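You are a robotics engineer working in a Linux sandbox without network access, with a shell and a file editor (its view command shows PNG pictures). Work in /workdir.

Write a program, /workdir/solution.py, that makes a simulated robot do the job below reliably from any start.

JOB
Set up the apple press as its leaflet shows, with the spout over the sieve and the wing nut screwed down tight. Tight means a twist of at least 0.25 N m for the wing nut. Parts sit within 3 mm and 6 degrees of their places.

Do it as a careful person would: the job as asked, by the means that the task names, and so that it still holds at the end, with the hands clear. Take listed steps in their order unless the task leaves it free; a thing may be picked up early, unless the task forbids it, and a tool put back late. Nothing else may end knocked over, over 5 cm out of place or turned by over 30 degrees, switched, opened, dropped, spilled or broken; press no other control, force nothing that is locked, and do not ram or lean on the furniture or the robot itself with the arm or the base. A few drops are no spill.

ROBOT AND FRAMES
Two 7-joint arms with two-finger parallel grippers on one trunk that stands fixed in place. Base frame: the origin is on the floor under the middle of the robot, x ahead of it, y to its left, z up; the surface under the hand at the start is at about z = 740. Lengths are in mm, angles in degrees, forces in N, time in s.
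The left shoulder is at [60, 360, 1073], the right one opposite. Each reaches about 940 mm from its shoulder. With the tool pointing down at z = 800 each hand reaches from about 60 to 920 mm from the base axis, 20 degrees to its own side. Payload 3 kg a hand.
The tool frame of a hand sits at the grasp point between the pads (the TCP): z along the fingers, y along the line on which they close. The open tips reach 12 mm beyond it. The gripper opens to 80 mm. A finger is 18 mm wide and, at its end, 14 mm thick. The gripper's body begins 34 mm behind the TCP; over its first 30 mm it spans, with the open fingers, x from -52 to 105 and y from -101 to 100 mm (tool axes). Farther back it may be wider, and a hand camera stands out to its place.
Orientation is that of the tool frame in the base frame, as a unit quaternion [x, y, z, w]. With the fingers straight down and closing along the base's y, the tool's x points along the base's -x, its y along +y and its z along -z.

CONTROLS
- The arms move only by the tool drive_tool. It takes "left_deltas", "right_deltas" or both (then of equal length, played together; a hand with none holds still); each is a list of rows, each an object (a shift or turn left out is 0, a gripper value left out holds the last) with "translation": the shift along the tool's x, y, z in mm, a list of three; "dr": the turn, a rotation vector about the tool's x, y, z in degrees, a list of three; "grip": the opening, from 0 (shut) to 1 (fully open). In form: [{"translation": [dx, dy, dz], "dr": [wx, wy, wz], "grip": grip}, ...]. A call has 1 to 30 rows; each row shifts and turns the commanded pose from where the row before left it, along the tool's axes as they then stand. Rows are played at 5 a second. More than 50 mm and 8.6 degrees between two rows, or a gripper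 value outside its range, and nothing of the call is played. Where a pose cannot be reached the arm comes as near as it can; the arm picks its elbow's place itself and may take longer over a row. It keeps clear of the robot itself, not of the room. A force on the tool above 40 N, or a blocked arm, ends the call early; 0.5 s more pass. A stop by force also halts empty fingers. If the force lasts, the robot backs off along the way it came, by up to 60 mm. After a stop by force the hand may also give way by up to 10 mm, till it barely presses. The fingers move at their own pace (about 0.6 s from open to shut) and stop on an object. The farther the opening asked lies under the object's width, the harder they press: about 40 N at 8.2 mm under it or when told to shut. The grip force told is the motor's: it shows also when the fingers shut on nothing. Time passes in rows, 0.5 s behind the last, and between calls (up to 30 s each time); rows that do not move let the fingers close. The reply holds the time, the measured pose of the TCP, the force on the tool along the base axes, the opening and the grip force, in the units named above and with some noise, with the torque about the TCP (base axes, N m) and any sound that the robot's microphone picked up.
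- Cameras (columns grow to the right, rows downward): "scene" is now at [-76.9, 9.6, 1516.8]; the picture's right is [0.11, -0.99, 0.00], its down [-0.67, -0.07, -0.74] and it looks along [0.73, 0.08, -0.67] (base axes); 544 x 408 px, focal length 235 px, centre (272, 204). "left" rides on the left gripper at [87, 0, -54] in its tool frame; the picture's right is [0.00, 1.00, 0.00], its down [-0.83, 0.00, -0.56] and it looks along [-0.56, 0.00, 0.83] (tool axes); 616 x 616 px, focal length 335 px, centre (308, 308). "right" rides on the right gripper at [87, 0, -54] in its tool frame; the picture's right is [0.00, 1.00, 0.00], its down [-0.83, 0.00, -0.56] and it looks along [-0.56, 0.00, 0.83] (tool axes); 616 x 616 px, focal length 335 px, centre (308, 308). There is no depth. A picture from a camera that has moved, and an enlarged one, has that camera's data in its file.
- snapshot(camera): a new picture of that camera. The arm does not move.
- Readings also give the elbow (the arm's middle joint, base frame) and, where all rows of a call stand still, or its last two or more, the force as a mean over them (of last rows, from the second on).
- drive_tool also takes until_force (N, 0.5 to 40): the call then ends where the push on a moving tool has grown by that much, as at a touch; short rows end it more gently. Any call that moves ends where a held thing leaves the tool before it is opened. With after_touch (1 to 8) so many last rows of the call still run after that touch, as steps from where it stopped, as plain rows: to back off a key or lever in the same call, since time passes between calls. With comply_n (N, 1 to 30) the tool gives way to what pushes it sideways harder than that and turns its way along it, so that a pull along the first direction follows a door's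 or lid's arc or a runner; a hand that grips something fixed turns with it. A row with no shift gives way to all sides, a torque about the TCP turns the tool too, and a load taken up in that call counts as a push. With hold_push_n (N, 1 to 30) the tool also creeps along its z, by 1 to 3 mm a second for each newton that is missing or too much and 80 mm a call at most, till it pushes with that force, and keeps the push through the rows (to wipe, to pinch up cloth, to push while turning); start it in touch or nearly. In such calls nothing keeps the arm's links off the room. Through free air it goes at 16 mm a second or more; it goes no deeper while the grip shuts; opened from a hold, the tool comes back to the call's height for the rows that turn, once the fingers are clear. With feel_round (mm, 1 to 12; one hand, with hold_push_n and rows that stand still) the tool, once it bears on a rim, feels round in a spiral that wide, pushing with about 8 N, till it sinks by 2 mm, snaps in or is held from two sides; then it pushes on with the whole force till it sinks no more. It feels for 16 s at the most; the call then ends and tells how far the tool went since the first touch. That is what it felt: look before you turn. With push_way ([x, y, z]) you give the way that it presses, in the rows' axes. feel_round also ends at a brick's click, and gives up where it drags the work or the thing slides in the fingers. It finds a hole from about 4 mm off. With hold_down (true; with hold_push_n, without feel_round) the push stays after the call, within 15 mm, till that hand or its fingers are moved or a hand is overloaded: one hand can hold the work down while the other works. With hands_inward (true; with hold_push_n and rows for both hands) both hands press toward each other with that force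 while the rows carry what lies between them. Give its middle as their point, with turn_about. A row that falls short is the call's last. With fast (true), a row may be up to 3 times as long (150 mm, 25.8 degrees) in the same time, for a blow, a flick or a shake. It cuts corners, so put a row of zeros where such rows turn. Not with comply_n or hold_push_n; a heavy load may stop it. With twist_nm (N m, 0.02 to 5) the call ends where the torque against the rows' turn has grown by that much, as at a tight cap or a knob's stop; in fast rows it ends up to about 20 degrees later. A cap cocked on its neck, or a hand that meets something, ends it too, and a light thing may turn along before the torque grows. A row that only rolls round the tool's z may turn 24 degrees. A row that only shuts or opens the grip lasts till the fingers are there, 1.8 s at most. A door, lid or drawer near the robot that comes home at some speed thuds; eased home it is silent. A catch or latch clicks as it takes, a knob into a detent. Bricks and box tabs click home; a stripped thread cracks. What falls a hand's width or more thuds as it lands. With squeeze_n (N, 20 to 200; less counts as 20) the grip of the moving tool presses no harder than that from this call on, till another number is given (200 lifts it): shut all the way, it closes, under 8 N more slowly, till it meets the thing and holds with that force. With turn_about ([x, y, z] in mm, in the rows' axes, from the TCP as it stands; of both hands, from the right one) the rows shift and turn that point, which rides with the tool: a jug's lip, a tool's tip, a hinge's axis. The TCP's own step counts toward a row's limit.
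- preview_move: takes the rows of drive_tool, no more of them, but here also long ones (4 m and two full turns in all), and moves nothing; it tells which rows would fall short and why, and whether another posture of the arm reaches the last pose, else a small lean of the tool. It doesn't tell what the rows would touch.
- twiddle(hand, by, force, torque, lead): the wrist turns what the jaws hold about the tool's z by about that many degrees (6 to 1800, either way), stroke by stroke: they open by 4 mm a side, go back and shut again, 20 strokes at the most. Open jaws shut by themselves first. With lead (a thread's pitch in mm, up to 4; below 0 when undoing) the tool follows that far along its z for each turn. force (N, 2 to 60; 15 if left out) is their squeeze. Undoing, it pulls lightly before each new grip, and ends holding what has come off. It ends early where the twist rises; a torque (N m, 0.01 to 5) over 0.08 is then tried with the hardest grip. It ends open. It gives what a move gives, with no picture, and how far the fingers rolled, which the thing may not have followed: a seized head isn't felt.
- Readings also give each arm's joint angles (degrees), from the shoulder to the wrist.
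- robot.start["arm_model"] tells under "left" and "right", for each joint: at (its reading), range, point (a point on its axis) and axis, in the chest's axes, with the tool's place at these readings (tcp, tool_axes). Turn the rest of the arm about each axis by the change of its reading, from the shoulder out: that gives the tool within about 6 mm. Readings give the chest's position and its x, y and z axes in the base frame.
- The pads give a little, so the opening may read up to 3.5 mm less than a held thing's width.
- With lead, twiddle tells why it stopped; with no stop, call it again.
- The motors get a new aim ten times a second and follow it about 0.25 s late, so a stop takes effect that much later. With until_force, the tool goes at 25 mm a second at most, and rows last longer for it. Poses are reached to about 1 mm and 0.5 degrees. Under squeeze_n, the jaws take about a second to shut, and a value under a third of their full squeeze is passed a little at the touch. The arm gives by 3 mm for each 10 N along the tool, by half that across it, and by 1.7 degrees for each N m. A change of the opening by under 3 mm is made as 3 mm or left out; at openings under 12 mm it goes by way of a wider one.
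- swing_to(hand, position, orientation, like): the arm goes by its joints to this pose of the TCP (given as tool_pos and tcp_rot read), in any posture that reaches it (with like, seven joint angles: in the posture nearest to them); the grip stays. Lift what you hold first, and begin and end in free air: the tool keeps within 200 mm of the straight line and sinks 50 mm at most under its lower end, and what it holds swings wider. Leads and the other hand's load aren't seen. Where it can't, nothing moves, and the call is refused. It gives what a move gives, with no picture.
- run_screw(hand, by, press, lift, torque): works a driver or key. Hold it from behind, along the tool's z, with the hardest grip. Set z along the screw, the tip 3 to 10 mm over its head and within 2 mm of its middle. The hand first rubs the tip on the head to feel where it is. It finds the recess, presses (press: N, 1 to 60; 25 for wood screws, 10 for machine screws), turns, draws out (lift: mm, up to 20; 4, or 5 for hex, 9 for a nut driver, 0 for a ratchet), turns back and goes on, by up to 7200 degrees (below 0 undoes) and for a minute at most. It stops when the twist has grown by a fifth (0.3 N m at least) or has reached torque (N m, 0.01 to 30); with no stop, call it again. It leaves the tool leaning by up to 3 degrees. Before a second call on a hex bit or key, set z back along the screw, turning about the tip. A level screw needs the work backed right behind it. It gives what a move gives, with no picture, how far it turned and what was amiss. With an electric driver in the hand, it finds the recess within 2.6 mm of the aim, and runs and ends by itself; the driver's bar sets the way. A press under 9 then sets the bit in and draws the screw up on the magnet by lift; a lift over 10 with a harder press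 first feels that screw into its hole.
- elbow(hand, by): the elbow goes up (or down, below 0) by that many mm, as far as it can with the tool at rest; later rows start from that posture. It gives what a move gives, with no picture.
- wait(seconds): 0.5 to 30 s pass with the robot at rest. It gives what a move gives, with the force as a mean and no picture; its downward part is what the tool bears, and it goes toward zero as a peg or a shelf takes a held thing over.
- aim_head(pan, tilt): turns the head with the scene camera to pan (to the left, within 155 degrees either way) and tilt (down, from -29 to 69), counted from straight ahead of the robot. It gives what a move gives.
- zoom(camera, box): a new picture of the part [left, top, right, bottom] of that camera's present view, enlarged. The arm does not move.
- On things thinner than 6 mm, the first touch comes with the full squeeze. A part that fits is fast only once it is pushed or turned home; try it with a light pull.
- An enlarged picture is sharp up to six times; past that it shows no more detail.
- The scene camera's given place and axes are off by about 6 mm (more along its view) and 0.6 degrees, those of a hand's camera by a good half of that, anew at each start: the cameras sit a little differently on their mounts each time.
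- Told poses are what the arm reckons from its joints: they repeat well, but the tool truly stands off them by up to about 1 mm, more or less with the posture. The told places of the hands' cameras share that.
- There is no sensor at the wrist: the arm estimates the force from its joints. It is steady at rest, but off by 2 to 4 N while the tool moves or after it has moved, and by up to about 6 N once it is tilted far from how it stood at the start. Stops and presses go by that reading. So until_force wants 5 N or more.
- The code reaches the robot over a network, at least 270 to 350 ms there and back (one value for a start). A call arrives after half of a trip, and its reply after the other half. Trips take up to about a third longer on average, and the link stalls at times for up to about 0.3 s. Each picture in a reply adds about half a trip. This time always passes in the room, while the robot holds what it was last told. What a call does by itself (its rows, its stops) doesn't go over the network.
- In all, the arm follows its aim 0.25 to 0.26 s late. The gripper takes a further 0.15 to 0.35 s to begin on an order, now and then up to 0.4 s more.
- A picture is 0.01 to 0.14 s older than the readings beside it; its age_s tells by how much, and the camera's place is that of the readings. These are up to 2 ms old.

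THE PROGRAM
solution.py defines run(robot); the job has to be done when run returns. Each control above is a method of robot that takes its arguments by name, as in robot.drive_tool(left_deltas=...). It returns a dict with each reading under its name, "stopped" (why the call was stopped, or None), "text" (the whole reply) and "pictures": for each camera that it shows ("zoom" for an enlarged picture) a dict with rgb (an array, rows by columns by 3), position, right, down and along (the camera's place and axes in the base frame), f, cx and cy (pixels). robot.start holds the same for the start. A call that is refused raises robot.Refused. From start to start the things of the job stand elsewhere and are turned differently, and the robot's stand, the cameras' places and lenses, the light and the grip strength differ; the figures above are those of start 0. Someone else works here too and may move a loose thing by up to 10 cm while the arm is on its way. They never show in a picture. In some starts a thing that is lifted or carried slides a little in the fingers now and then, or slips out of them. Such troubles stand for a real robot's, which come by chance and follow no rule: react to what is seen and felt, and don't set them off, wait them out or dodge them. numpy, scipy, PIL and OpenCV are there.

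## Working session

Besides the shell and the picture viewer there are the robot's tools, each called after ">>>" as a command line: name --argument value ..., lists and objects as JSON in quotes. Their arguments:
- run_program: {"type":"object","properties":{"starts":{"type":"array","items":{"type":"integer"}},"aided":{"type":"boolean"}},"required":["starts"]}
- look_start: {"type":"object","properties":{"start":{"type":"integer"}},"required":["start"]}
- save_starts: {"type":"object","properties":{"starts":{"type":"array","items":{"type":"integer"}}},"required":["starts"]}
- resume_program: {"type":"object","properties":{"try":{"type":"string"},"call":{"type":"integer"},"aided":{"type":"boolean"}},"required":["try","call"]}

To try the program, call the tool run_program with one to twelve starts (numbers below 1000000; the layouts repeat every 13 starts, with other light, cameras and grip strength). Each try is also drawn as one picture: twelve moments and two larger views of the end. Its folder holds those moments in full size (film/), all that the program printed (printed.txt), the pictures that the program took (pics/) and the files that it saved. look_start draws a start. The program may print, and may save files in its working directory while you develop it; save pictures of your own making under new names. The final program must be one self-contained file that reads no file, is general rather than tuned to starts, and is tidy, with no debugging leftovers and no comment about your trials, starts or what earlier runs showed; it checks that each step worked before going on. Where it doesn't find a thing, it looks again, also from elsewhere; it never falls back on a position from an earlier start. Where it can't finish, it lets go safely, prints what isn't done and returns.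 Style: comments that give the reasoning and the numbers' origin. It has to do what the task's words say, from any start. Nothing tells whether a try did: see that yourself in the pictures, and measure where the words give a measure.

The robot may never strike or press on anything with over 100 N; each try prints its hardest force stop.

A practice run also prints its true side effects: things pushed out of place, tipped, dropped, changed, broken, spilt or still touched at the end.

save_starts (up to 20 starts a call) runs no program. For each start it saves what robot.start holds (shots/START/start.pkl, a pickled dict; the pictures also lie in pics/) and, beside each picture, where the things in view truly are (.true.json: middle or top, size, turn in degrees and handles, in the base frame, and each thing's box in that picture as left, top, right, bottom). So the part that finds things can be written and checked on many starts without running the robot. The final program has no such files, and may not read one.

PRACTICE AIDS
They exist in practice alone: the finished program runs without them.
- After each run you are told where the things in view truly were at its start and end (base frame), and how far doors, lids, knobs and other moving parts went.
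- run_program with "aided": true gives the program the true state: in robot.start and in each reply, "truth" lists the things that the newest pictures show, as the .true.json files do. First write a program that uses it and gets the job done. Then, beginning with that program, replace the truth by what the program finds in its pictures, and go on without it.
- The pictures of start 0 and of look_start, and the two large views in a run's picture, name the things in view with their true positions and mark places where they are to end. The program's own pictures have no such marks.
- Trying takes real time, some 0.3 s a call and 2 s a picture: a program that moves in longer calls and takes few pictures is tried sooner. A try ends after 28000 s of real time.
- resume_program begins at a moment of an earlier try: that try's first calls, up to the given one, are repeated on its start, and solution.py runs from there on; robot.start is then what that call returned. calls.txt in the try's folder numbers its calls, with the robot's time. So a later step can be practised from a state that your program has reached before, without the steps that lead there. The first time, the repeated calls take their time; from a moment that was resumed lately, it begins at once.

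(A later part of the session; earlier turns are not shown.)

```bash
cd /workdir; sed -n 1,400p src/g_job.py
```

```text
# ======================================================================================
# The job, in three layers: moving and looking, planning, and handling.
# ======================================================================================
def aim(target, bearing, elevation, distance, flipped=False):
    """The tool's pose at which its camera looks at the target along this bearing, and down by this elevation.
    With the fingers straight down, the camera looks down by 55.8 degrees."""
    if flipped:
        T = turn((bearing + 180) * EZ) @ turn((180 - elevation - 55.8) * EY) @ DOWN
    else:
        T = turn(bearing * EZ) @ turn((elevation - 55.8) * EY) @ DOWN
    camera = T @ CAMERA
    return shift(*(np.array(target) - camera[:3, 2] * distance - camera[:3, 3])) @ T


def table_views(arm):
    """Two looks at the arm's half of the table from the robot's side, and two from straight above its far part."""
    s = arm.sign
    return [aim((700, s * 420, TABLE_Z), 0, 75, 450), aim((700, s * 120, TABLE_Z), -s * 15, 75, 450),
            aim((800, s * 100, TABLE_Z), s * 20, 90, 450, True), aim((830, s * 400, TABLE_Z), s * 20, 90, 450, True)]


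Shot = namedtuple("Shot", "picture tool opening")
Move = namedtuple("Move", "cost arm thing grasp source goal")  # source, goal: the part's pose before and after
NUT_SEAT = 247.2  # the plate's top above the table
TOUCH = 7.0  # N; the force reading wanders by up to 4
SEEN = 0.45  # a thing is there if this share of its edges is found
BAG_TILT = 50.0  # a bag that is held by its ends can be brought so near to upright before the gripper's body is down


def by_its_ends(thing, grasp):
    return thing.kind is BAG and abs(grasp.pose[2, 1]) > 0.9


def passing(step, place):
    """Where a part comes down over its place: one with a notch keeps 5 mm further off the spindle's tip."""
    return place @ shift(y=5) if step.kind in (BAG, BOARD) else place


class Scene:
    """What is known of the table, and the moves that keep it known."""

    def __init__(self, robot):
        self.link = Link(robot)
        self.arms = [Arm(self.link, side) for side in ("left", "right")]
        self.things, self.built = [], []  # built: the parts in their places, in the order of the steps
        self.stand = self.top = None
        self.clutter = np.zeros((1, 3))

    def press(self):
        """The parts of the finished press."""
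        return [Thing(step.kind, self.stand.pose @ step.place) for step in STEPS]

    def room(self, without=None, finished=False):
        """What is in the way; if asked, with the finished press."""
        things = self.things + (self.press() if finished else [])
        return Room(np.vstack([self.clutter] + [t.points for t in things if t is not without and t.pose is not None]), self.top)

    def known(self):
        return [(t.kind.shape, t.pose) for t in self.things if t.pose is not None]

    def near(self, pose, without=None):
        """The things that may hide something at this pose."""
        return [(t.kind.shape, t.pose) for t in self.things
                if t is not without and t.pose is not None and norm(t.pose[:2, 3] - pose[:2, 3]) < 250]

    def loose(self):
        return [t for t in self.things if t is not self.stand and t not in self.built]

    def travel(self, arm, goal, opening=None):
        for other in self.arms:
            if other is not arm and norm(difference(other.home, other.pose)) > 10:
                self.follow_route(other, other.home)
        self.follow_route(arm, goal, opening)

    def route(self, arm, goal, opening=None):
        load = apply(arm.grip, arm.held.kind.shape.skin[::4]) if arm.held else None
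        return find_route(arm, arm.pose, arm.reading("joint angles")[6], goal, max(opening or 0, arm.opening),
                          self.room(arm.held), load)

    def follow_route(self, arm, goal, opening=None):
        way = self.route(arm, goal, opening)
        if way is None:
            raise Trouble(f"the {arm.side} hand has no free way")
        stopped = arm.drive(way, 25 if arm.held else 45, opening=opening, rest=1)  # gently with a load
        if stopped:
            raise Trouble(f"the {arm.side} hand was stopped on its way: {stopped}")
        if norm(difference(goal, arm.pose)) > 12:
            raise Trouble(f"the {arm.side} hand fell short")
        if goal is arm.home and not arm.held and arm.drift > 15:
            arm.regain_posture()
        elif goal[2, 3] > TABLE_Z + TIP_Z:
            arm.raise_elbow()

    def shoot(self, arm, points=None):
        """A picture by the hand's camera, enlarged to these points if there are any."""
        if points is None:
            picture = self.link.call("snapshot", camera=arm.side)["pictures"][arm.side]
        else:
            lens = self.link.robot.start["pictures"][arm.side]
            local = apply(inv(arm.pose @ arm.mount), points)
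            pixels = local[:, :2] / local[:, 2:] * lens["f"] + (lens["cx"], lens["cy"])
            size = len(lens["rgb"])
            side = int(np.clip(np.ptp(pixels, axis=0).max() + 40, size / 4, size))
            left, top = np.clip((pixels.min(0) + pixels.max(0) - side) / 2, 0, size - side).astype(int).tolist()
            picture = self.link.call("zoom", camera=arm.side, box=[left, top, left + side, top + side])["pictures"]["zoom"]
        camera = pose_of([picture["right"], picture["down"], picture["along"]], picture["position"])
        return Shot(picture, camera @ inv(CAMERA), arm.opening)

    @staticmethod
    def view_of(arm, shot):
        return hand_view(shot.picture, shift(*arm.offset) @ shot.tool, arm.mount, shot.opening)

    def look(self, arm):
        return self.view_of(arm, self.shoot(arm))

    def visit(self, arm, poses, points=None):
        """Yields a shot from each of these poses that the hand can get to."""
        for pose in poses:
            try:
                self.travel(arm, pose)
            except Trouble:
                continue
            if points is not None:
                self.link.call("wait", seconds=0.5)  # an enlarged picture would show the arm still settling
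            yield self.shoot(arm, points)

    def overview(self):
        return [self.view_of(arm, shot) for arm in self.arms for shot in self.visit(arm, table_views(arm))]

    def still_there(self, thing, views):
        others = [(shape, pose) for shape, pose in self.known() if pose is not thing.pose]
        good = best_views(thing.kind, thing.pose, views, others)[:3]
        return fit(thing.kind.shape, thing.pose, good, (2, 2, 1, 0.5, 0.5, 2), others)[1] > SEEN

    def survey(self):
        """Finds the stand, calibrates both hand cameras on it, and finds the parts and what else is in the way."""
        for arm in self.arms:
            arm.drive([raised(arm.pose, arm.home[2, 3] - arm.pose[2, 3]), arm.home])
        shots = []
        for aside in (0, -70):
            for arm in self.arms:
                shots += [(arm, shot) for shot in self.visit(arm, shift(aside, aside * arm.sign) @ table_views(arm))]
            views = [self.view_of(*shot) for shot in shots]
            found = detect(STAND, views, table_map(views), [], 1, together=1, rise=5)
            if found:
                break
        else:
            raise Trouble("the stand was not found")
        self.stand = Thing(STAND, flat_pose(*found[0][:2, 3], TABLE_Z, yaw_of(found[0])))
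        self.things = [self.stand] + [Thing(kind) for kind in PARTS for _ in range(kind.count)]
        for arm in self.arms[::-1]:
            self.calibrate(arm, [shot for taker, shot in shots if taker is arm])
        views = [self.view_of(*shot) for shot in shots]
        self.top = table_map(views)
        for kind in PARTS:
            poses = detect(kind, views, self.within_reach(), self.known(), kind.count)
            for thing, pose in zip([t for t in self.things if t.kind is kind], poses):
                thing.pose = pose
        for thing in self.things:
            if thing.pose is None:
                self.search(thing)
        self.clutter = clutter(views, self.top, self.known())

    def calibrate(self, arm, wide_shots):
        """Looks at the stand from four sides.  A camera that is off its told place would see it move."""
        middle = apply(self.stand.pose, (-30, 0, 60))
        poses = [aim(middle, arm.sign * bearing, elevation, distance)
                 for bearing, elevation, distance in ((40, 70, 360), (-20, 56, 380), (-90, 60, 380), (-140, 80, 360))]
        shots, offsets = list(wide_shots), []
        for shot in self.visit(arm, poses, self.stand.points):
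            shots.append(shot)
            offsets.append(arm.pose[:3, 3] - shot.tool[:3, 3])
        arm.offset = np.mean(offsets or [arm.offset], 0)
        arm.mount, arm.stand, share = calibrate([(self.view_of(arm, shot), shift(*arm.offset) @ shot.tool)
                                                 for shot in shots], self.stand.pose)
        if share < 0.5:
            raise Trouble(f"the {arm.side} camera could not be calibrated")
        self.stand.pose = arm.stand

    def within_reach(self):
        """The cells of the table on which a part may lie: the arms reach 940."""
        far = np.min([norm(grid(*AREA) - arm.shoulder[:2]) for arm in self.arms], 0)
        return self.top & (far < 960).reshape(self.top.shape)

    def look_around(self, spot, points=None):
        """The nearer arm, and up to four of its views of a spot from different sides, enlarged to the points if any."""
        target = np.r_[spot[:2], TABLE_Z + (120 if norm(spot[:2] - self.stand.pose[:2, 3]) < 120 else 30)]
        arm = min(self.arms, key=lambda a: norm(a.shoulder - target))
        bearing = heading(target - arm.shoulder)
        sides = [(-65, 62), (0, 62), (65, 62), (0, 90), (35, 50), (-35, 50), (0, 45)]
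        poses = [aim(target, bearing + aside, elevation, 370, elevation == 90) for aside, elevation in sides]
        return arm, [self.view_of(arm, shot) for shot in itertools.islice(self.visit(arm, poses, points), 4)]

    def find_at(self, kind, spot, views, last_seen):
        """Looks for a part in views of a spot: as it was last seen, resting nearby, in its place, then lying anyhow.
        Returns its pose, or None."""
        known, nearby = self.known(), self.top & (norm(grid(*AREA) - spot[:2]) < 200).reshape(self.top.shape)
        guesses = ([] if last_seen is None else [last_seen]) + detect(kind, views, nearby, known, 1)
        guesses += [t.pose for t in self.press()[len(self.built):][:1] if t.kind is kind and norm((t.middle - spot)[:2]) < 150]
        found = [(None, 0.0)] + [settle(kind, T, views, known) for T in guesses]
        # Up to half of a model's edges meet some edge by chance, so the search widens unless clearly more are found.
        for tilts, enough in (((0, 22.5), 0.7), (np.arange(45, 181, 22.5), 0.6)):
            if max(merit for _, merit in found) < enough:
                found.append(find_fallen(kind, views, spot, known, tilts))
        pose, merit = max(found, key=lambda entry: entry[1])
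        return pose if merit > SEEN else None

    def confirm(self, thing, pose):
        """Checks a find in enlarged views, which also tell a thing from its like turned over: by the edges found, less
        those missed.  Returns the arm that saw it, or None."""
        kind, known, guess = thing.kind, self.known(), Thing(thing.kind, pose)
        arm, views = self.look_around(guess.middle, guess.middle + 1.4 * (guess.points - guess.middle))
        found = [settle(kind, T, views, known) for T in spun(kind, pose, [0 * EX, 180 * pose[:3, 0], 180 * pose[:3, 1]]) if views]
        found = [(edge_count(kind.shape, T, views) * (merit - SEEN), T) for T, merit in found if merit > SEEN]
        thing.pose = max(found, key=lambda entry: entry[0], default=(0, None))[1]
        return arm if found else None

    def search(self, thing):
        """Looks for a part where it was last seen, then wherever its colour shows.  Returns the arm that saw it."""
        spots, tried = [] if thing.pose is None else [thing.middle], []
        last_seen, thing.pose = thing.pose, None  # it is no longer in the way there
        for wide in (False, True):
            if wide:
                likely = likely_places(thing.kind, self.overview(), self.within_reach(), self.known(), 3)
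                spots = [apply(T, thing.kind.shape.middle) for T in likely] + [self.stand.middle]
            for spot in spots:
                if all(norm((spot - other)[:2]) > 60 for other in tried):
                    tried.append(spot)
                    views = self.look_around(spot)[1]
                    pose = self.find_at(thing.kind, spot, views, None if wide else last_seen) if len(views) > 1 else None
                    arm = pose is not None and self.confirm(thing, pose)
                    if arm:
                        return arm
        raise Trouble(f"a {thing.kind.name} was not found")


class Planner(Scene):
    """Chooses hands, grasps and moves.  A cost of 1 is about that of a strained posture or a narrow gap."""

    def __init__(self, robot):
        super().__init__(robot)
        self.mishaps = Counter()  # by arm and grasp

    @contextmanager
    def supposing(self, things):
        """Lets plans be made as if only these things were there."""
        real, self.things = self.things, things
        try:
            yield
        finally:
            self.things = real

    def over_stand(self, thing):
        """Whether a loose part lies where the press is built."""
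        local = apply(inv(self.stand.pose), thing.points)
        return ((local[:, 2] > 17) & ((norm(local[:, :2]) < 85) | (norm(local[:, :2] - (RING_X, 0)) < 45))).any()

    def lift_for(self, thing):
        """How far a part has to go straight up: over the spindle's tip, if it lies on the press."""
        if norm((thing.middle - self.stand.pose[:3, 3])[:2]) > 70:
            return LOOK_HEIGHT
        return max(LOOK_HEIGHT, TABLE_Z + TIP_Z + 25 - thing.points[:, 2].min())

    def rate(self, arm, thing, grasps, poses, lift, room):
        """Moves that have the hand on a thing at the best of these poses, one for each grasp."""
        return [Move(cost + 0.4 * self.mishaps[arm, id(grasp)] ** 2, arm, thing, grasp, T, T)
                for grasp, cost, T in zip(grasps, *rate_grasps(arm, grasps, poses, lift, room))]

    def departures(self, arm, thing, table=GRASPS):
        return self.rate(arm, thing, table[thing.kind.name], turns_of(thing.kind, thing.pose), self.lift_for(thing), self.room())

    def arrivals(self, arm, thing, step, grasps):
        pose = raised(arm.stand @ step.place, step.drop)
        return self.rate(arm, thing, grasps, turns_of(thing.kind, pose), step.over - step.drop, self.room(thing))

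    @staticmethod
    def joined(starts, ends):
        """The moves from each start to the end with the same grasp."""
        return [a._replace(cost=a.cost + b.cost + a.grasp.cost, goal=b.goal) for a, b in zip(starts, ends)]

    @staticmethod
    def cheapest(moves):
        return min((m for m in moves if m and np.isfinite(m.cost)), key=lambda m: m.cost, default=None)

    @staticmethod
    def best_few(moves, number=5):
        return sorted((m for m in moves if np.isfinite(m.cost)), key=lambda m: m.cost + m.grasp.cost)[:number]

    def free_spots(self, thing, arms, elsewhere):
        """Places on the table with room for a thing, the handiest for these arms first."""
        radius = norm((thing.kind.shape.skin - thing.kind.shape.middle)[:, :2]).max()
        cells, room = grid(*AREA), self.room(None if elsewhere else thing, finished=True)
        air, inside = cKDTree(room.points[:, :2]).query(cells)[0] - radius, room.inside_edge(cells) - radius
        # A hand works best about 600 from its shoulder, with air around the thing, and away from the table's edge.
        cost = sum(np.abs(norm(cells - arm.shoulder[:2]) - 600) for arm in arms)
        cost += 3 * np.maximum(0, 70 - air) + 3 * np.maximum(0, 90 - inside)
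        cost[(air < 14) | (inside < 15)] = np.inf
        spots = []
        while len(spots) < 4 and np.isfinite(cost.min()):
            spots.append(cells[cost.argmin()])
            cost[norm(cells - spots[-1]) < 90] = np.inf
        return spots

    @staticmethod
    def landings(kind, attitude, spots):
        """The poses in which a thing, held in this attitude and turned about the vertical, touches the table at the spots."""
        down = shift(*-apply(attitude, kind.shape.middle)[:2], -apply(attitude, kind.shape.skin)[:, 2].min()) @ attitude
        return [flat_pose(*spot, TABLE_Z, yaw) @ down for spot in spots for yaw in range(0, 360, 30)]

    def plan_detour(self, starts, ends):
        """The cheapest move to a spot on the table from which the part can be brought to one of the ends."""
        moves = []
        for first, second in itertools.product(self.arms, self.arms):
            before, after = (self.best_few([m for m in some if m.arm is arm]) for some, arm in ((starts, first), (ends, second)))
            if not before or not after:
                continue
            thing = before[0].thing
            before, room = [m for m in before if m.thing is thing], self.room(thing)
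            least = sum(m[0].cost + m[0].grasp.cost for m in (before, after))
            for pose in self.landings(thing.kind, thing.kind.rest, self.free_spots(thing, (first, second), False)):
                if moves and self.cheapest(moves).cost < least + 1.0:
                    break
                there = self.cheapest(self.joined(
                    before, self.rate(first, thing, [m.grasp for m in before], [pose], LOOK_HEIGHT, room)))
                on = there and self.cheapest(self.joined(
                    self.rate(second, thing, [m.grasp for m in after], turns_of(thing.kind, pose), LOOK_HEIGHT, room), after))
                if on:
                    moves.append(there._replace(cost=there.cost + on.cost))
        return self.cheapest(moves)

    def plan_landing(self, start):
        """The move on from this start to a free spot.  What the hand can't turn upright it sets down tilted,
        so that it tips the rest of the way, or at least comes to lie better for the next try."""
        arm, thing, kind = start.arm, start.thing, start.thing.kind
        spots, room, now = self.free_spots(thing, [arm], True), self.room(thing), slant(kind, start.source)
        if by_its_ends(thing, start.grasp):
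            # It is set on the edge of its bottom, and the hand needs room to go on from there: see stand_up.
            poses = [T for T in self.landings(BAG, turn(-np.sign(start.grasp.pose[1, 2]) * BAG_TILT * EX), spots)
                     if room.air_on_way(shift(*-90 * T[:2, 2]) @ T @ start.grasp.pose, start.grasp, LOOK_HEIGHT)]
            return poses and self.cheapest(self.joined([start], self.rate(arm, thing, [start.grasp], poses, LOOK_HEIGHT, room)))
        attitudes = [kind.rest, start.source]
        if now > FALLEN:
            closing = unit((start.source @ start.grasp.pose)[:3, 1] * (1, 1, 0))
            attitudes += [turn(angle * closing) @ start.source for angle in span(130, 10)]
            attitudes += [turn((x, y, 0)) @ kind.rest for tilt in range(10, 51, 8) for x, y in arc(tilt)]
        for fall in (0, 30)[:1 + (kind is PLATE)] if spots else ():  # let go from higher up, the hand can lean further
            options = []
            for attitude in attitudes:
                tool = raised(self.landings(kind, attitude, spots[:1])[0], fall) @ start.grasp.pose
                if over_table(tool, hand_boxes(opening_for(start.grasp))).min() > 1:
                    final = toppled(kind, attitude)
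                    if slant(kind, final) < max(now - FALLEN, FALLEN):
                        options.append((slant(kind, final) / 5 + tilt_of(final @ inv(attitude)) / 10 + fall / 10, attitude))
            for cost, attitude in sorted(options, key=lambda option: option[0])[:10]:
                poses = raised(self.landings(kind, attitude, spots), fall)
                move = self.cheapest(self.joined([start], self.rate(arm, thing, [start.grasp], poses, LOOK_HEIGHT, room)))
                if move:
                    return move._replace(cost=move.cost + cost)
        return None

    def shoving_starts(self, arm, thing, way):
        """The best holds from which to move a thing this way without a grasp.  One that rests is dragged by its top;
        one that has fallen over would roll or jam under the fingers, and is pushed from behind."""
        if thing.fallen:
            points, centre = thing.points, thing.points.mean(0)
            behind = centre + way * (((points - centre) @ way).min() - 20)
            behind[2] = max(TABLE_Z + 3, points[:, 2].max() - 34)  # the gripper's body, 46 behind the tips, passes over it
            presses, poses = presses_at([behind], thing.pose), [thing.pose]
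        elif thing.kind in (BLOCK, BOARD, NUT):  # the others would tip
            presses, poses = PRESSES[thing.kind.name], turns_of(thing.kind, thing.pose)
        else:
            return []
        return self.best_few(self.rate(arm, thing, presses, poses, LOOK_HEIGHT, self.room()))

    def plan_drag(self, thing):
        """The cheapest straight drag or push after which a hand can take the thing."""
        moves, room, finished = [], self.room(thing), self.room(thing, finished=True)
        points, grasps = thing.points[::5], (ALL_GRASPS if thing.fallen else GRASPS)[thing.kind.name]
        for arm in self.arms if points[:, 2].min() < TABLE_Z + 4 else ():
            starts = None
            for angle in span(75, 25):
                way = apply(turn(angle * EZ), unit((arm.shoulder - thing.middle) * (1, 1, 0)))
                if starts is None or thing.fallen:
                    starts = self.shoving_starts(arm, thing, way)
                for length in (50, 100, 150) if starts else ():
                    air = np.array([room.tree.query(points + way * gone)[0].min() for gone in np.linspace(0, length, 11)])
                    if (air < np.minimum(8, air[0] + np.linspace(0, 0.2 * length, 11))).any():
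                        continue  # it has to draw away from its neighbours
                    poses = [shift(*way * length * part) for part in (0.33, 0.67, 1)]
                    move = next((m for m in starts if all(
                        self.cheapest(self.rate(arm, thing, [m.grasp], [T @ m.source], LOOK_HEIGHT, room)) for T in poses)), None)
                    if move:
                        goal = poses[-1] @ move.source
                        after = self.rate(arm, thing, grasps, turns_of(thing.kind, goal), LOOK_HEIGHT, finished)
                        after = min(20, *(m.cost + m.grasp.cost for m in after))
                        moves.append(move._replace(cost=move.cost + after + length / 100, goal=goal))
        return self.cheapest(moves)

    def plan_tipping(self, thing):
        """A board that lies aslant on its batten offers no hold.  A short drag on its top edge tips it the other way."""
```

```bash
cd /workdir; sed -n 401,720p src/g_job.py
```

```text
        points = thing.points
        top = points[points[:, 2] > points[:, 2].max() - 2].mean(0)
        presses = [Grasp(inv(thing.pose) @ flat_pose(*top + 15 * EZ, yaw) @ DOWN, 0, 0, 0) for yaw in range(0, 360, 30)]
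        room = self.room()
        move = self.cheapest(m for arm in self.arms for m in self.rate(arm, thing, presses, [thing.pose], LOOK_HEIGHT, room))
        pull = 22 * unit((top - points.mean(0)) * (1, 1, 0))  # past its balance, which is 13 away
        return move and move._replace(goal=shift(*pull) @ move.source)

    def handiest_starts(self, thing):
        table = GRASPS if lean_of(thing.kind, thing.pose) < 10 else ALL_GRASPS
        return [m for arm in self.arms for m in self.best_few(self.departures(arm, thing, table), 16)]

    def plan_turning(self, start):
        """The move on from this start that leaves a fallen thing lying as it does, but so that it can be righted."""
        arm, thing, room = start.arm, start.thing, self.room(start.thing)
        ends = [self.rate(arm, thing, [start.grasp], [pose], LOOK_HEIGHT, room)[0]
                for pose in self.landings(thing.kind, start.source, self.free_spots(thing, [arm], False)[:1])]
        for move in self.best_few(self.joined([start] * len(ends), ends), 12):
            moved = Thing(thing.kind, move.goal)
            with self.supposing([moved if t is thing else t for t in self.things]):
                if any(map(self.plan_landing, self.handiest_starts(moved))):
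                    return move
        return None

    def plan_aside(self, thing):
        """The cheapest move of a thing to somewhere handier, by any means."""
        starts = self.handiest_starts(thing)
        move = self.cheapest(map(self.plan_landing, starts))
        if not move and starts and thing.fallen:
            move = self.plan_turning(self.cheapest(starts))
        if not move and thing.kind is BOARD and 110 < tilt_of(thing.pose) < 165:
            move = self.plan_tipping(thing)
        return move or self.plan_drag(thing)

    def plan_clearing(self, thing):
        """A move that takes a neighbour out of the way to a thing."""
        for other in sorted(self.loose(), key=lambda t: norm(t.middle - thing.middle))[1:5]:
            with self.supposing([t for t in self.things if t is not other]):
                helps = self.plan_aside(thing)
            move = helps and self.plan_aside(other)
            if move:
                return move
        return None

    def plan_fetch(self):
        """An early move of a part that the hands could hardly get at past the press when its turn has come."""
        for thing in self.loose():
            last = max(k for k, step in enumerate(STEPS) if step.kind is thing.kind)
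            with self.supposing([self.stand, thing] + self.press()[:last]):
                later = min(m.cost + m.grasp.cost for arm in self.arms for m in self.departures(arm, thing))
                stuck = np.isinf(later) and not self.plan_drag(thing)
            move = self.plan_aside(thing) if later > 4 else None
            if move and (stuck or move.cost < later - 1):
                return move
            move = stuck and self.plan_clearing(thing)
            if move:
                return move
        return None

    def plan_truing(self, thing, cage, way):
        """The move that shifts the cage, or a bag in it, this way.  The cage's wall does the pushing; but it would turn
        a bag that has to go along its flat side, which is therefore dragged by its top."""
        along, across = np.abs(way @ thing.pose[:3, :2])
        if thing.kind is BAG and along > max(across, 1.8):
            move = self.cheapest(m for arm in self.arms for m in self.departures(arm, thing, PRESSES))
            return move and move._replace(goal=shift(*way + 2 * unit(way)) @ move.source)  # the bag leans, the arm gives
        square = [T for T in turns_of(CAGE, cage.pose) if abs(T[:3, 0] @ unit(way)) > 0.75]  # or the cage would swivel
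        return self.cheapest(self.best_few(
            m for arm in self.arms for m in self.rate(arm, cage, RIM_HOLDS, square, self.lift_for(cage), self.room()))[:1])

    def plan_step(self, step):
        """The next move toward this step, and whether it ends in the step's place."""
        things = [t for t in self.loose() if t.kind is step.kind]
        strays = sorted(filter(self.over_stand, self.loose()), key=lambda t: -t.points[:, 2].max())
        if len(strays) > 1 or strays and strays[0] not in things:
            return self.plan_aside(strays[0]), False
        fetch = not strays and step.kind is PAN and self.plan_fetch()
        if fetch:
            return fetch, False
        things, starts, ends, direct = strays or things, [], [], []
        # A nut that has landed on its hub is already the way up that the spindle wants.
        table = ALL_GRASPS if step.kind is NUT and tilt_of(things[0].pose) < FALLEN else GRASPS
        ready = [t for t in things if table is ALL_GRASPS or not t.fallen]
        for arm in self.arms:
            arrivals = self.arrivals(arm, things[0], step, table[step.kind.name])
            ends += arrivals
            for thing in ready:
                departures = self.departures(arm, thing, table)
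                starts += departures
                direct += self.joined(departures, arrivals)
        move = self.cheapest(direct)
        detour = self.plan_detour(starts, ends) if not move or move.cost > 4 else None
        if move and not (detour and detour.cost + 1 < move.cost):
            return move, True
        return detour or self.cheapest(map(self.plan_aside, things)) or self.cheapest(map(self.plan_clearing, things)), False

    def plan(self, step):
        """Like plan_step, but with free ways to the part and on to its goal."""
        for _ in range(12):
            move, final = self.plan_step(step)
            if not move:
                break
            arm, thing, grasp = move.arm, move.thing, move.grasp
            start, opening = move.source @ grasp.pose, opening_for(grasp)
            end = (raised(passing(step, move.goal), step.over - step.drop) if final else raised(move.goal, HOVER)) @ grasp.pose
            load, q7 = apply(inv(grasp.pose), thing.kind.shape.skin[::4]), arm.chain.postures(start[None])[0][0, 6]
            if (self.route(arm, backed(start, grasp.back, self.lift_for(thing)), opening)
                    and (not grasp.width or find_route(arm, raised(start, 30), q7, end, opening, self.room(thing), load))):
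                return move, final
            self.mishaps[arm, id(grasp)] += 8
        if self.built and self.built[-1].kind is CAGE and any(map(self.over_stand, self.loose())):
            self.built.pop()  # what has sunk into the cage can be reached once the cage is off
        for arm in self.arms:
            arm.margin = 0.0  # the next plan may be tighter
        raise Trouble(f"no hand can get at a {step.kind.name}")


class Job(Planner):
    def __init__(self, robot):
        super().__init__(robot)
        self.move, self.tight, self.flaws = None, False, []
        self.checks = 0  # how often the bag that went in last may still be looked at and trued up

    def approach(self, move):
        """Looks at the thing from above its grasp, and goes on to 4 mm short of the grasp, which it returns."""
        arm, thing, grasp = move.arm, move.thing, move.grasp
        height = self.lift_for(thing)
        self.travel(arm, backed(move.source @ grasp.pose, grasp.back, height), opening_for(grasp))
        pose, share = locate(thing.kind, move.source, [self.look(arm)], 6, 6, self.near(move.source, thing))
        if share < SEEN:
            raise Trouble(f"a {thing.kind.name} was not where it had been")
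        thing.pose, tool = pose, pose @ grasp.pose
        last = [backed(tool, grasp.back), backed(tool, 4)] if grasp.back else [raised(tool, 4)]
        if arm.drive([backed(tool, grasp.back, height - 20), *last], until_force=TOUCH):
            raise Trouble(f"the fingers met something on their way to a {thing.kind.name}")
        return tool

    def close_on(self, move, look=True):
        arm, thing, grasp = move.arm, move.thing, move.grasp
        tool = self.approach(move)
        if arm.drive([tool], until_force=TOUCH) and norm((tool - arm.pose)[:3, 3]) > 5.5:
            raise Trouble(f"the fingers met something on their way to a {thing.kind.name}")
        arm.drive([], opening=0, rest=1)
        arm.held, arm.grasp, arm.grip = thing, grasp, inv(arm.pose) @ thing.pose
        if not arm.holding or arm.opening > grasp.width + 4 or look and self.measure_grip(arm, True) < SEEN:
            self.let_go(arm, thing.pose, self.lift_for(thing))
            raise Trouble(f"the fingers did not close on a {thing.kind.name} as they should")

    def lift(self, arm, height):
        """Lifts the held thing with a light pull.  One that is stuck is let go where it was."""
        thing, start = arm.held, arm.pose
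        if arm.drive([raised(start, height)], until_force=2 * TOUCH):
            arm.drive([start], until_force=TOUCH)
            self.let_go(arm, arm.pose @ arm.grip, self.lift_for(thing))
            raise Trouble(f"a {thing.kind.name} is stuck")

    def take(self, move):
        self.close_on(move)
        self.lift(move.arm, self.lift_for(move.thing) if self.over_stand(move.thing) else 30)

    def measure_grip(self, arm, closed_now=False):
        """Finds how the thing sits in the fingers, and returns the share of its edges found.  One picture says little
        about its distance, so the pose that was measured on the table counts until the picture plainly differs."""
        if not arm.holding:
            return 0.0
        shape, shot = arm.held.kind.shape, self.shoot(arm)
        views, tool = [self.view_of(arm, shot)], shift(*arm.offset) @ shot.tool
        others, last = self.near(tool, arm.held), tool @ arm.grip
        # Closing centres a thing and squares it to the pads; after that it can only slide and turn between them,
        # and sag if it is held by a thin wall.
        sag = 1.0 if arm.grasp.width < 10 else 0.1
        spread = (0.12, 0.7, 0.12, 0.5, 0.2, 0.7) if closed_now else (0.12, 0.1, 0.12, sag, 0.3, sag)
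        pose, share = fit(shape, last, views, spread, others, tool)
        if share < 0.8:
            angles, slides = grid(span(21, 3), span(4.5 * sag, 1.5)), grid(span(12, 1.5), [0], span(12, 1.5))
            sags_about = unit(np.cross(tool[:3, 1], EZ))
            poses = [nudged(tool, np.r_[0, 0, 0, turned * tool[:3, 1] + sagged * sags_about]) @ arm.grip
                     for turned, sagged in angles]
            slid = scan(shape, poses, slides @ tool[:3, :3].T, views, 1.0, others,
                        0.002 * norm(angles)[:, None] + 0.004 * norm(slides))
            slid, better = fit(shape, slid, views, (1, 0.3, 1, max(sag, 0.3), 2, max(sag, 0.3)), others, tool)
            better *= min(1.0, edge_count(shape, slid, views, others) / max(edge_count(shape, pose, views, others), 1) + 0.2)
            if better > share + 0.15:
                pose, share = slid, better
        if arm.held.kind is BAG and share < 0.87:  # its round side lets it twist every way
            twisted, better = max((settle(BAG, T, views, others) for T in (last, pose)), key=lambda entry: entry[1])
            if better > max(share + 0.09, 0.8):
                pose, share = twisted, better
        if share > SEEN:
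            arm.grip, arm.held.pose = inv(tool) @ pose, pose
        return share

    def check_grip(self, arm, goal, step):
        """Makes sure that the held thing still sits so that the hand can put it at the goal."""
        thing, name = arm.held, step.kind.name
        if self.measure_grip(arm) < (0.7 if step.drop else SEEN):  # what sinks out of reach can't be taken again
            raise Trouble(f"a {name} is not plainly seen in the fingers")
        if step.drop and arm.opening < arm.grasp.width - 2 and sum(self.mishaps.values()) < 2:  # worth a new grasp or two
            raise Trouble(f"a {name} is wedged askew between the fingers, and would spring aside")
        held_as, end = arm.grasp._replace(pose=inv(arm.grip)), raised(goal, step.drop)
        if norm(difference(held_as.pose, arm.grasp.pose)) > 5 and not self.cheapest(
                self.rate(arm, thing, [held_as], [end], step.over - step.drop, self.room(thing))):
            raise Trouble(f"a {name} has slid too far in the fingers")

    def bring(self, arm, goal, step):
        """Carries the held thing over the goal, and down to where it is about to go in."""
        way = [raised(passing(step, goal), step.over), raised(passing(step, goal), step.entry), raised(goal, step.entry)]
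        self.travel(arm, way[0] @ inv(arm.grip))
        self.check_grip(arm, goal, step)
        if arm.drive(way @ inv(arm.grip), until_force=TOUCH):
            raise Trouble(f"a {step.kind.name} met something on its way down")

    def insert(self, arm, goal, step):
        """Lowers the held thing to where the hand can let it go.  If it catches, it is tried 1 and 2 mm to each side."""
        for aside in np.vstack([(0, 0), arc(1.0, count=4), arc(2.0, 22, 382, 8)]):
            self.check_grip(arm, goal, step)
            tool = shift(*aside) @ goal @ inv(arm.grip)
            arm.drive([raised(tool, step.entry)], rest=1)
            before, height = np.inf, step.entry
            while height < before - 20:  # what was stopped after a good way has only rubbed
                arm.drive([raised(tool, step.drop or -2.5)], until_force=TOUCH)
                before, height = height, (arm.pose - tool)[2, 3]
                if height < step.drop + 1.5:
                    return
            arm.drive([raised(arm.pose, step.entry - height)], speed=10, rest=1)
        raise Trouble(f"a {step.kind.name} would not go in")

    def put(self, move, step):
        """Takes a part to its place and checks it there.  The opening pads may flick a light part aside by 2 mm;
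        where nothing guides it, it is then set anew."""
        arm, thing, goal = move.arm, move.thing, raised(move.goal, -step.drop)
        self.take(move)
        self.bring(arm, goal, step)
        for may_set_anew in (True, True, False) if thing.kind in (BOARD, BLOCK) else (False,):
            self.insert(arm, goal, step)
            if step.kind is NUT:  # it is held from the side, with one finger under its wing
                self.let_go(arm, goal, 0, BACK_OFF)
            else:
                self.let_go(arm, goal, step.over - step.drop)
            pose = self.measured(thing, [self.look(arm)])
            if pose is None or not (may_set_anew and 0.55 < self.misfit(arm, pose, step) < 1.3):
                break
            self.close_on(move._replace(source=pose))
            self.lift(arm, step.entry)
        if not self.accept(arm, thing, pose):
            raise Trouble(f"a {step.kind.name} does not seem to be in its place")

    @staticmethod
    def let_go(arm, pose, lift, back=0.0):
        """Opens the fingers, and leaves the thing at this pose: along the fingers, then upward."""
        arm.held.pose, arm.held, back = pose, None, back or arm.grasp.back
        arm.drive([], opening=min(max(opening_for(arm.grasp), arm.opening + 6), FULL_OPENING), rest=2)
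        if arm.drive([backed(arm.pose, back, height) for height in (0, lift)], until_force=TOUCH):
            raise Trouble("the fingers caught on something")

    def lay_down(self, arm, pose):
        """Sets the held thing on the table, with the hand as planned: one that has slid settles as it is let go."""
        thing, tool = arm.held, pose @ arm.grasp.pose
        self.travel(arm, raised(tool, HOVER))
        self.measure_grip(arm)
        planned, held = (apply(T, thing.kind.shape.skin)[:, 2].min() for T in (pose, tool @ arm.grip))
        arm.drive([raised(tool, planned - held - 2.5)], until_force=TOUCH)
        if by_its_ends(thing, arm.grasp) and tilt_of(pose) < BAG_TILT + 5:
            pose = self.stand_up(arm)
            self.let_go(arm, pose, LOOK_HEIGHT)
        else:
            self.let_go(arm, arm.pose @ arm.grip, LOOK_HEIGHT)
        self.see_resting(arm, thing, pose, 10)

    @staticmethod
    def stand_up(arm):
        """A bag that stands on the edge of its bottom would fall back, as it balances at a tilt of about 33 degrees.
        The fingers open, and the upper one draws it on round that edge.  Returns the pose that the bag is left in."""
        bag = Thing(BAG, arm.pose @ arm.grip)
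        arm.drive([], opening=FULL_OPENING, rest=2)
        edge = shift(*bag.points[bag.points[:, 2].argmin()])
        tip = max(apply(arm.pose, [(0, side * FULL_OPENING / 2, 12) for side in (1, -1)]), key=lambda point: point[2])
        axis = unit(np.cross(bag.pose[:3, 2], EZ))
        turns = [edge @ turn(angle * axis) @ inv(edge) for angle in np.linspace(0, tilt_of(bag.pose), 9)]
        # The fingertip rises a little off its circle, so that it never wedges the bag against the table.
        arm.drive([shift(*apply(T, tip) - tip + 0.6 * k * EZ) @ arm.pose for k, T in enumerate(turns)], until_force=2 * TOUCH)
        upright = turns[-1] @ bag.pose
        return raised(upright, TABLE_Z - upright[2, 3])

    def drag(self, move):
        arm, thing, tool = move.arm, move.thing, self.approach(move)
        pull = shift(*(move.goal - move.source)[:3, 3])
        if thing.fallen and apply(tool, 12 * EZ)[2] < thing.points[:, 2].max():  # the fingertips are beside it
            arm.drive([tool, pull @ tool], until_force=2 * TOUCH)
        elif arm.drive([raised(tool, -14)], until_force=TOUCH):
            arm.drive([pull @ arm.pose], 8, 3, hold_push_n=6, push_way=(-arm.pose[2, :3]).tolist())
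        else:
            raise Trouble(f"the fingers did not meet a {thing.kind.name}")
        thing.pose = move.goal
        arm.drive([raised(arm.pose, self.lift_for(thing))], speed=20, rest=1)

    def see_resting(self, arm, thing, pose, within):
        """Finds a thing that was just left on the table at about this pose."""
        thing.pose, share = locate(thing.kind, pose, [self.look(arm)], within, 2 * within, self.near(pose, thing))
        if share < 0.6 or lean_of(thing.kind, pose) > 5:
            self.search(thing)

    @staticmethod
    def misfit(arm, pose, step):
        """How far a part is from its place, as a share of the 3 mm and 6 degrees that the task allows."""
        miss, middle = inv(arm.stand @ step.place) @ pose, step.kind.shape.middle
        if step.kind is NUT:  # it may be anywhere on its way down the thread
            miss = raised(miss, np.clip(-miss[2, 3], 0, step.place[2, 3] - NUT_SEAT))
        turned = wrap(yaw_of(miss), step.kind.period) if step.kind not in (BEAKER, SIEVE, CAGE, PLATE, NUT) else 0
        return max(norm(apply(miss, middle) - middle) / 3, abs(turned) / 6, tilt_of(miss) / 6)

    def in_place(self, arm, pose, step):
        """A little is left for the error of measuring.  A bag, and the cage that it has sunk into, are trued up afterwards."""
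        trued = step.kind is BAG or step.kind is CAGE and any(thing.kind is BAG for thing in self.built)
        return pose is not None and self.misfit(arm, pose, step) < (4 if trued else 0.87)

    def measured(self, thing, views):
        """The pose of a part on the press, or None if it isn't seen.  A block that has slid lengthwise still fits
        on its long edges, and a bag that has turned by a stitch on its seam, so these are tried, too."""
        others = self.near(thing.pose, thing)
```

```bash
cd /workdir; sed -n 721,971p src/g_job.py; tail -n 40 src/f_plan.py
```

```text
        def fitted(T):
            return fit(thing.kind.shape, T, views, (2, 2, 0.7, 1, 1, 3), others)

        expected, best = fitted(thing.pose), fitted(locate(thing.kind, thing.pose, views, 14, 12, others)[0])
        pose, share = best if best[1] > expected[1] + 0.05 else expected
        if thing.kind is BAG:
            pose, share = max((fitted(pose @ turn(k * STITCH * EZ)) for k in (0, -1, 1)), key=lambda entry: entry[1])
        return pose if share > SEEN else None

    def accept(self, arm, thing, pose):
        """Counts the next step as done if the part, seen at this pose, is in its place."""
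        step = STEPS[len(self.built)]
        if thing.kind is not step.kind or not self.in_place(arm, pose, step):
            return False
        self.built.append(thing)
        self.mishaps.clear()
        for hand in self.arms:
            hand.margin = ARM_MARGIN
        self.checks = 4 if thing.kind is BAG else 0
        return True

    def true_up(self):
        """A bag may be kicked aside as it lands, and in the cage no finger fits beside it.  Measures the cage and the
        bags, and moves the worst of them if it is off its place by more than 0.62 of what is allowed."""
        steps = {thing: step for thing, step in zip(self.built, STEPS) if thing.kind in (CAGE, BAG)}
        cage, *bags = steps
        self.checks -= 1
        arm, views = self.look_around(cage.middle, cage.points)
        for thing in steps:
            pose = self.measured(thing, views)
            if pose is None:
                raise Trouble(f"a {thing.kind.name} is not seen in its place")
            thing.pose = pose
        misfits = {thing: self.misfit(arm, thing.pose, step) for thing, step in steps.items()}
        worst = max(steps, key=misfits.get)
        miss = (apply(arm.stand @ steps[worst].place, worst.kind.shape.middle) - worst.middle) * (1, 1, 0)
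        self.move = self.plan_truing(worst, cage, miss) if self.checks and misfits[worst] > 0.62 else None
        if not self.move:
            self.checks = 0
            if misfits[worst] > 0.95 and len(bags) == 1:
                self.built.pop()  # the bag has to come out again
            elif misfits[worst] > 0.95:
                self.flaws.append(f"a {worst.kind.name} is off its place, and no finger can move it")
        elif self.move.thing is cage:
            self.slide_cage(self.move, None if worst is cage else unit(miss))
        else:
            self.drag(self.move)

    def slide_cage(self, move, way):
        """Takes the cage by its wall, slides it this way against a bag by all its play, and brings it to the middle."""
        arm, cage = move.arm, move.thing
        self.close_on(move, look=False)
        centred = shift(*(arm.stand - cage.pose)[:2, 3]) @ cage.pose
        tool = centred @ move.grasp.pose
        if way is not None:
            arm.drive([shift(*3.8 * way) @ tool], speed=2, rest=2)  # the cage has 2.8 of play, and the arm stays 1 short
        arm.creep_to(tool)
        self.let_go(arm, centred, self.lift_for(cage))

    def advance(self):
        """Does the next move."""
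        self.move = None
        for arm in self.arms:
            if arm.drift > 60:
                self.travel(arm, arm.home)
        if self.checks and self.built and self.built[-1].kind is BAG:
            self.true_up()
            return
        if len(self.built) == len(STEPS):
            self.screw()
            return
        step = STEPS[len(self.built)]
        move, final = self.plan(step)
        self.move, arm, thing = move, move.arm, move.thing
        if not move.grasp.width:
            self.drag(move)
            self.see_resting(arm, thing, move.goal, 25)
        elif not final:
            self.take(move)
            self.lay_down(arm, move.goal)
        else:
            self.put(move, step)

    def empty_hand(self, arm):
        thing = arm.held
        thing.pose = arm.pose @ arm.grip
        if not arm.holding:
            arm.held = None
            return
        under_tip = TABLE_Z + TIP_Z - thing.points[:, 2].min()
        if self.over_stand(thing) and under_tip > 0:
            self.lift(arm, under_tip + 10)
        move = self.plan_landing(Move(0.0, arm, thing, arm.grasp, arm.pose @ inv(arm.grasp.pose), None))
        free = move and self.route(arm, raised(move.goal @ arm.grasp.pose, HOVER))
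        self.lay_down(arm, move.goal if free else self.move.source)

    def recover(self):
        """After a trouble: empties the hands and looks at everything again, first at the part that was handled."""
        for arm in self.arms:
            if arm.held:
                self.empty_hand(arm)
        handled = [thing for thing in self.loose() if self.move and thing is self.move.thing]
        for thing in handled:
            self.accept(self.search(thing), thing, thing.pose)
        views = self.overview()
        if not self.still_there(self.stand, views):
            self.find_stand(views)
        for thing in self.loose():
            if thing not in handled and (thing.pose is None or not self.still_there(thing, views)):
                self.accept(self.search(thing), thing, thing.pose)
        self.inspect()
        self.clutter = clutter(views, self.top, self.known())

    def follow_stand(self, push):
        """Where the stand has been pushed, what is built on it has gone along."""
        for thing in [self.stand] + self.built:
            thing.pose = push @ thing.pose
        for arm in self.arms:
            arm.stand = push @ arm.stand

    def find_stand(self, views):
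        """What is built on the stand hides much of it, so each guess is judged with that in place."""
        last = self.stand.pose
        for guess in likely_places(STAND, views, self.top, [], 3):
            pose = locate(STAND, guess, best_views(STAND, guess, views, ())[:1] or views, 18, 180)[0]
            self.follow_stand(pose @ inv(self.stand.pose))
            if self.still_there(self.stand, views):
                return
        self.follow_stand(last @ inv(self.stand.pose))

    def inspect(self):
        """Looks whether the stand and the parts that lie open on it are still in their places.  A part that is found
        elsewhere counts as loose again, and so do those of the later steps."""
        arm, views = self.look_around(self.stand.pose[:3, 3], np.vstack([t.points for t in [self.stand] + self.built]))
        pose, share = locate(STAND, arm.stand, views, 14, 8, self.near(arm.stand, self.stand))
        if share > SEEN and norm(difference(pose, arm.stand)) > 1.5:  # less is the error of measuring
            self.follow_stand(pose @ inv(arm.stand))
        for k, (thing, step) in enumerate(zip(self.built, STEPS)):
            later = [t.kind for t in self.built[k + 1:]]
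            if NUT in later or later.count(BAG) == 2:  # nothing comes out from under these
                continue
            place = thing.pose
            shown, whole = (edge_count(thing.kind.shape, place, views, hiding) for hiding in (self.near(place, thing), ()))
            if shown > 0.5 * whole and not self.in_place(arm, self.measured(thing, views), step):
                try:
                    if not self.in_place(self.search(thing), thing.pose, step):
                        del self.built[k:]
                        return
                except Trouble:
                    self.flaws.append(f"a {thing.kind.name} can't be made out on the press, though it is nowhere else")
                thing.pose = place

    def see_nut(self, arm, nut):
        """Finds the nut on the spindle under the hand.  Returns its height over the seat."""
        seated = flat_pose(*apply(arm.stand, NUT_SEAT * EZ), yaw_of(arm.pose @ DOWN))
        views, others = [self.look(arm)], self.near(seated, nut)
        shifts = grid(span(1, 1), span(1, 1), np.arange(12))
        pose = scan(NUT.shape, spun(NUT, seated, np.outer(span(90, 3), EZ)), shifts, views, 1.0, others)
        pose, share = fit(NUT.shape, pose, views, (0.7, 0.7, 1, 0.01, 0.01, 5), others)
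        if share < SEEN:
            raise Trouble("the nut is not seen on the spindle")
        nut.pose = pose
        return (pose - seated)[2, 3]

    def screw(self):
        """Runs the nut down with the half-open fingers as a spanner on its wings."""
        nut, tight = self.built[-1], False
        # Over the seat, the wings' tops come down from 50 to 40.  The fingertips are 12 under the TCP, the body 34 over it.
        above, astride = 72, 31

        def tool_at(arm, height, yaw):
            return flat_pose(*apply(arm.stand, (NUT_SEAT + height) * EZ), yaw) @ DOWN

        options = [(arm.chain.postures(tool_at(arm, above, yaw)[None])[1][0], arm, yaw)
                   for arm in self.arms for yaw in yaw_of(nut.pose) + np.array([0, 180])]
        _, arm, yaw = min(options, key=lambda option: option[0])
        self.travel(arm, tool_at(arm, above, yaw), 42)
        for _ in range(20):  # 10 mm at a pitch of 1.75 make twelve half turns
            if arm.free_roll[1] > 180:
                arm.roll(-180)
            height = self.see_nut(arm, nut)
            if tight and height > 3:
                raise Trouble("the nut binds above its seat")
            if tight:
                self.tight = True
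                return
            yaw = yaw_of(arm.pose @ DOWN)
            if abs(wrap(yaw_of(nut.pose) - yaw, 180)) > 15:
                yaw += wrap(yaw_of(nut.pose) - yaw, 180)
                arm.drive([tool_at(arm, above, yaw)])
            if arm.drive([tool_at(arm, astride, yaw)], until_force=TOUCH):
                raise Trouble("the fingers met the nut's wings")
            tight = arm.roll(arm.free_roll[0], 8, twist_nm=0.42) and self.feels_tight(arm)
            arm.roll(-45)  # back to the middle between the wings
            arm.drive([raised(arm.pose, above - astride)])
        raise Trouble("the nut does not get tight")

    @staticmethod
    def feels_tight(arm):
        """Turns on by small steps until the twist is plain at rest.  Its reading wanders by 0.2 N m."""
        for _ in range(8):
            arm.roll(2, rest=1)
            if arm.reading("ft_torque")[2] > 0.55:
                return True
        return False

    def assemble(self):
        """Moves on until the nut is tight.  Gives up when the same trouble comes a fifth time at one step."""
        troubles, shaken = Counter(), False
        for _ in range(6 * len(STEPS)):
            try:
                if shaken:
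                    self.recover()
                shaken = False
                self.advance()
            except Trouble as trouble:
                shaken = True
                troubles[len(self.built), str(trouble)] += 1
                if max(troubles.values()) == 5:
                    raise
                print(f"Looking again: {trouble}.")
                if self.move:
                    self.mishaps[self.move.arm, id(self.move.grasp)] += 1
            if self.tight:
                return
        raise Trouble("too many moves were needed")

    def withdraw(self):
        """Leaves the hands empty and clear.  What is still held is lowered until it rests, and let go there."""
        for arm in sorted(self.arms, key=lambda a: not a.held):
            try:
                if arm.held and arm.holding:
                    arm.drive([raised(arm.pose, TABLE_Z - arm.pose[2, 3])], until_force=TOUCH)
                    self.let_go(arm, arm.pose @ arm.grip, LOOK_HEIGHT)
                arm.held = None
                self.follow_route(arm, arm.home)
            except Trouble as trouble:
                print(f"While withdrawing: {trouble}.")


def run(robot):
    job = Job(robot)
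    try:
        job.survey()
        job.assemble()
        print("The press is set up and the nut is tight" + "".join(f"; but {flaw}" for flaw in job.flaws) + ".")
    except Trouble as trouble:
        undone = [f"placing a {step.kind.name}" for step in STEPS[len(job.built):]] + ["tightening the nut"]
        print(f"Giving up: {trouble}. Not done: {', '.join(undone)}.")
    job.withdraw()
    the tool's frame."""
    def air_at(T):
        return min(*room.around_hand(T, opening), np.inf if load is None else room.around_points(apply(T, load)))

    def roomy(T, ends):
        """The way across keeps 22 mm of air, since the arm lags and cuts corners; toward a tighter end, down to 8."""
        return air_at(T) > min(22, *(max(8, air - 1) + 0.15 * norm(difference(T, end) * (1, 1, 1, 2, 2, 2)) for end, air in ends))

    def cost(way):
        """Low and short ways come first, and those from which a load that slips would stay on the table."""
        height, bow = way
        risk = 0.0
        if load is not None:
            parts, (a, b) = np.linspace(0, 1, 9)[:, None], (apply(T, load.mean(0)) for T in (start, goal))
            inside = room.inside_edge(a + parts * (b - a) + np.sin(np.pi * parts) * bow)
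            risk = np.maximum(np.minimum(120, inside[0] + parts[:, 0] * (inside[-1] - inside[0])) - inside, 0).max()
        return height + 0.6 * norm(bow) + bow[2] / 4 + 8 * risk

    heights = {max(TABLE_Z + z, min(start[2, 3], goal[2, 3])) for z in (0, 95, 130, 190, 260, 330, 400)}
    # A bow toward the shoulder gets round the spindle and keeps a leaning hand within reach; one upward gets over it.
    inward = unit((arm.shoulder - (start + goal)[:3, 3] / 2) * (1, 1, 0))
    aside = unit(np.cross(EZ, goal[:3, 3] - start[:3, 3]))
    bows = [pull * inward + hump * EZ for pull in (0, 130, 260) for hump in (0, 90)] + [by * aside for by in (-160, -80, 80, 160)]
    for height, bow in sorted(itertools.product(heights, bows), key=cost):
        A, B = (raised(T, max(0.0, height - T[2, 3])) for T in (start, goal))
        ends = [(T, air_at(T)) for T in (A, B)]
        for laps in (0, -1, 1) if min(air for _, air in ends) > 8 else ():
            up, across, down = sweep(start, A), sweep(A, B, laps, bow), sweep(B, goal)
            if not all(roomy(T, ends) for T in across) or not all(min(room.around_hand(T, opening)) > 0.5 for T in down):
                continue
            way = up + across + down
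            q, strain = arm.chain.postures(np.array(way))
            q[:, 6] = np.unwrap(np.r_[q7, q[:, 6]], period=360)[1:]
            if q[len(up):, 6].min() < arm.chain.low[6] + 6 or q[len(up):, 6].max() > arm.chain.high[6] - 6:
                continue
            smooth = np.abs(np.diff(q, axis=0)).max() < 40
            if smooth and np.isfinite(strain[len(up):]).all() and room.around_arm(arm, q[len(up):]).min() > arm.margin - 5:
                return way
            break
    return None
```

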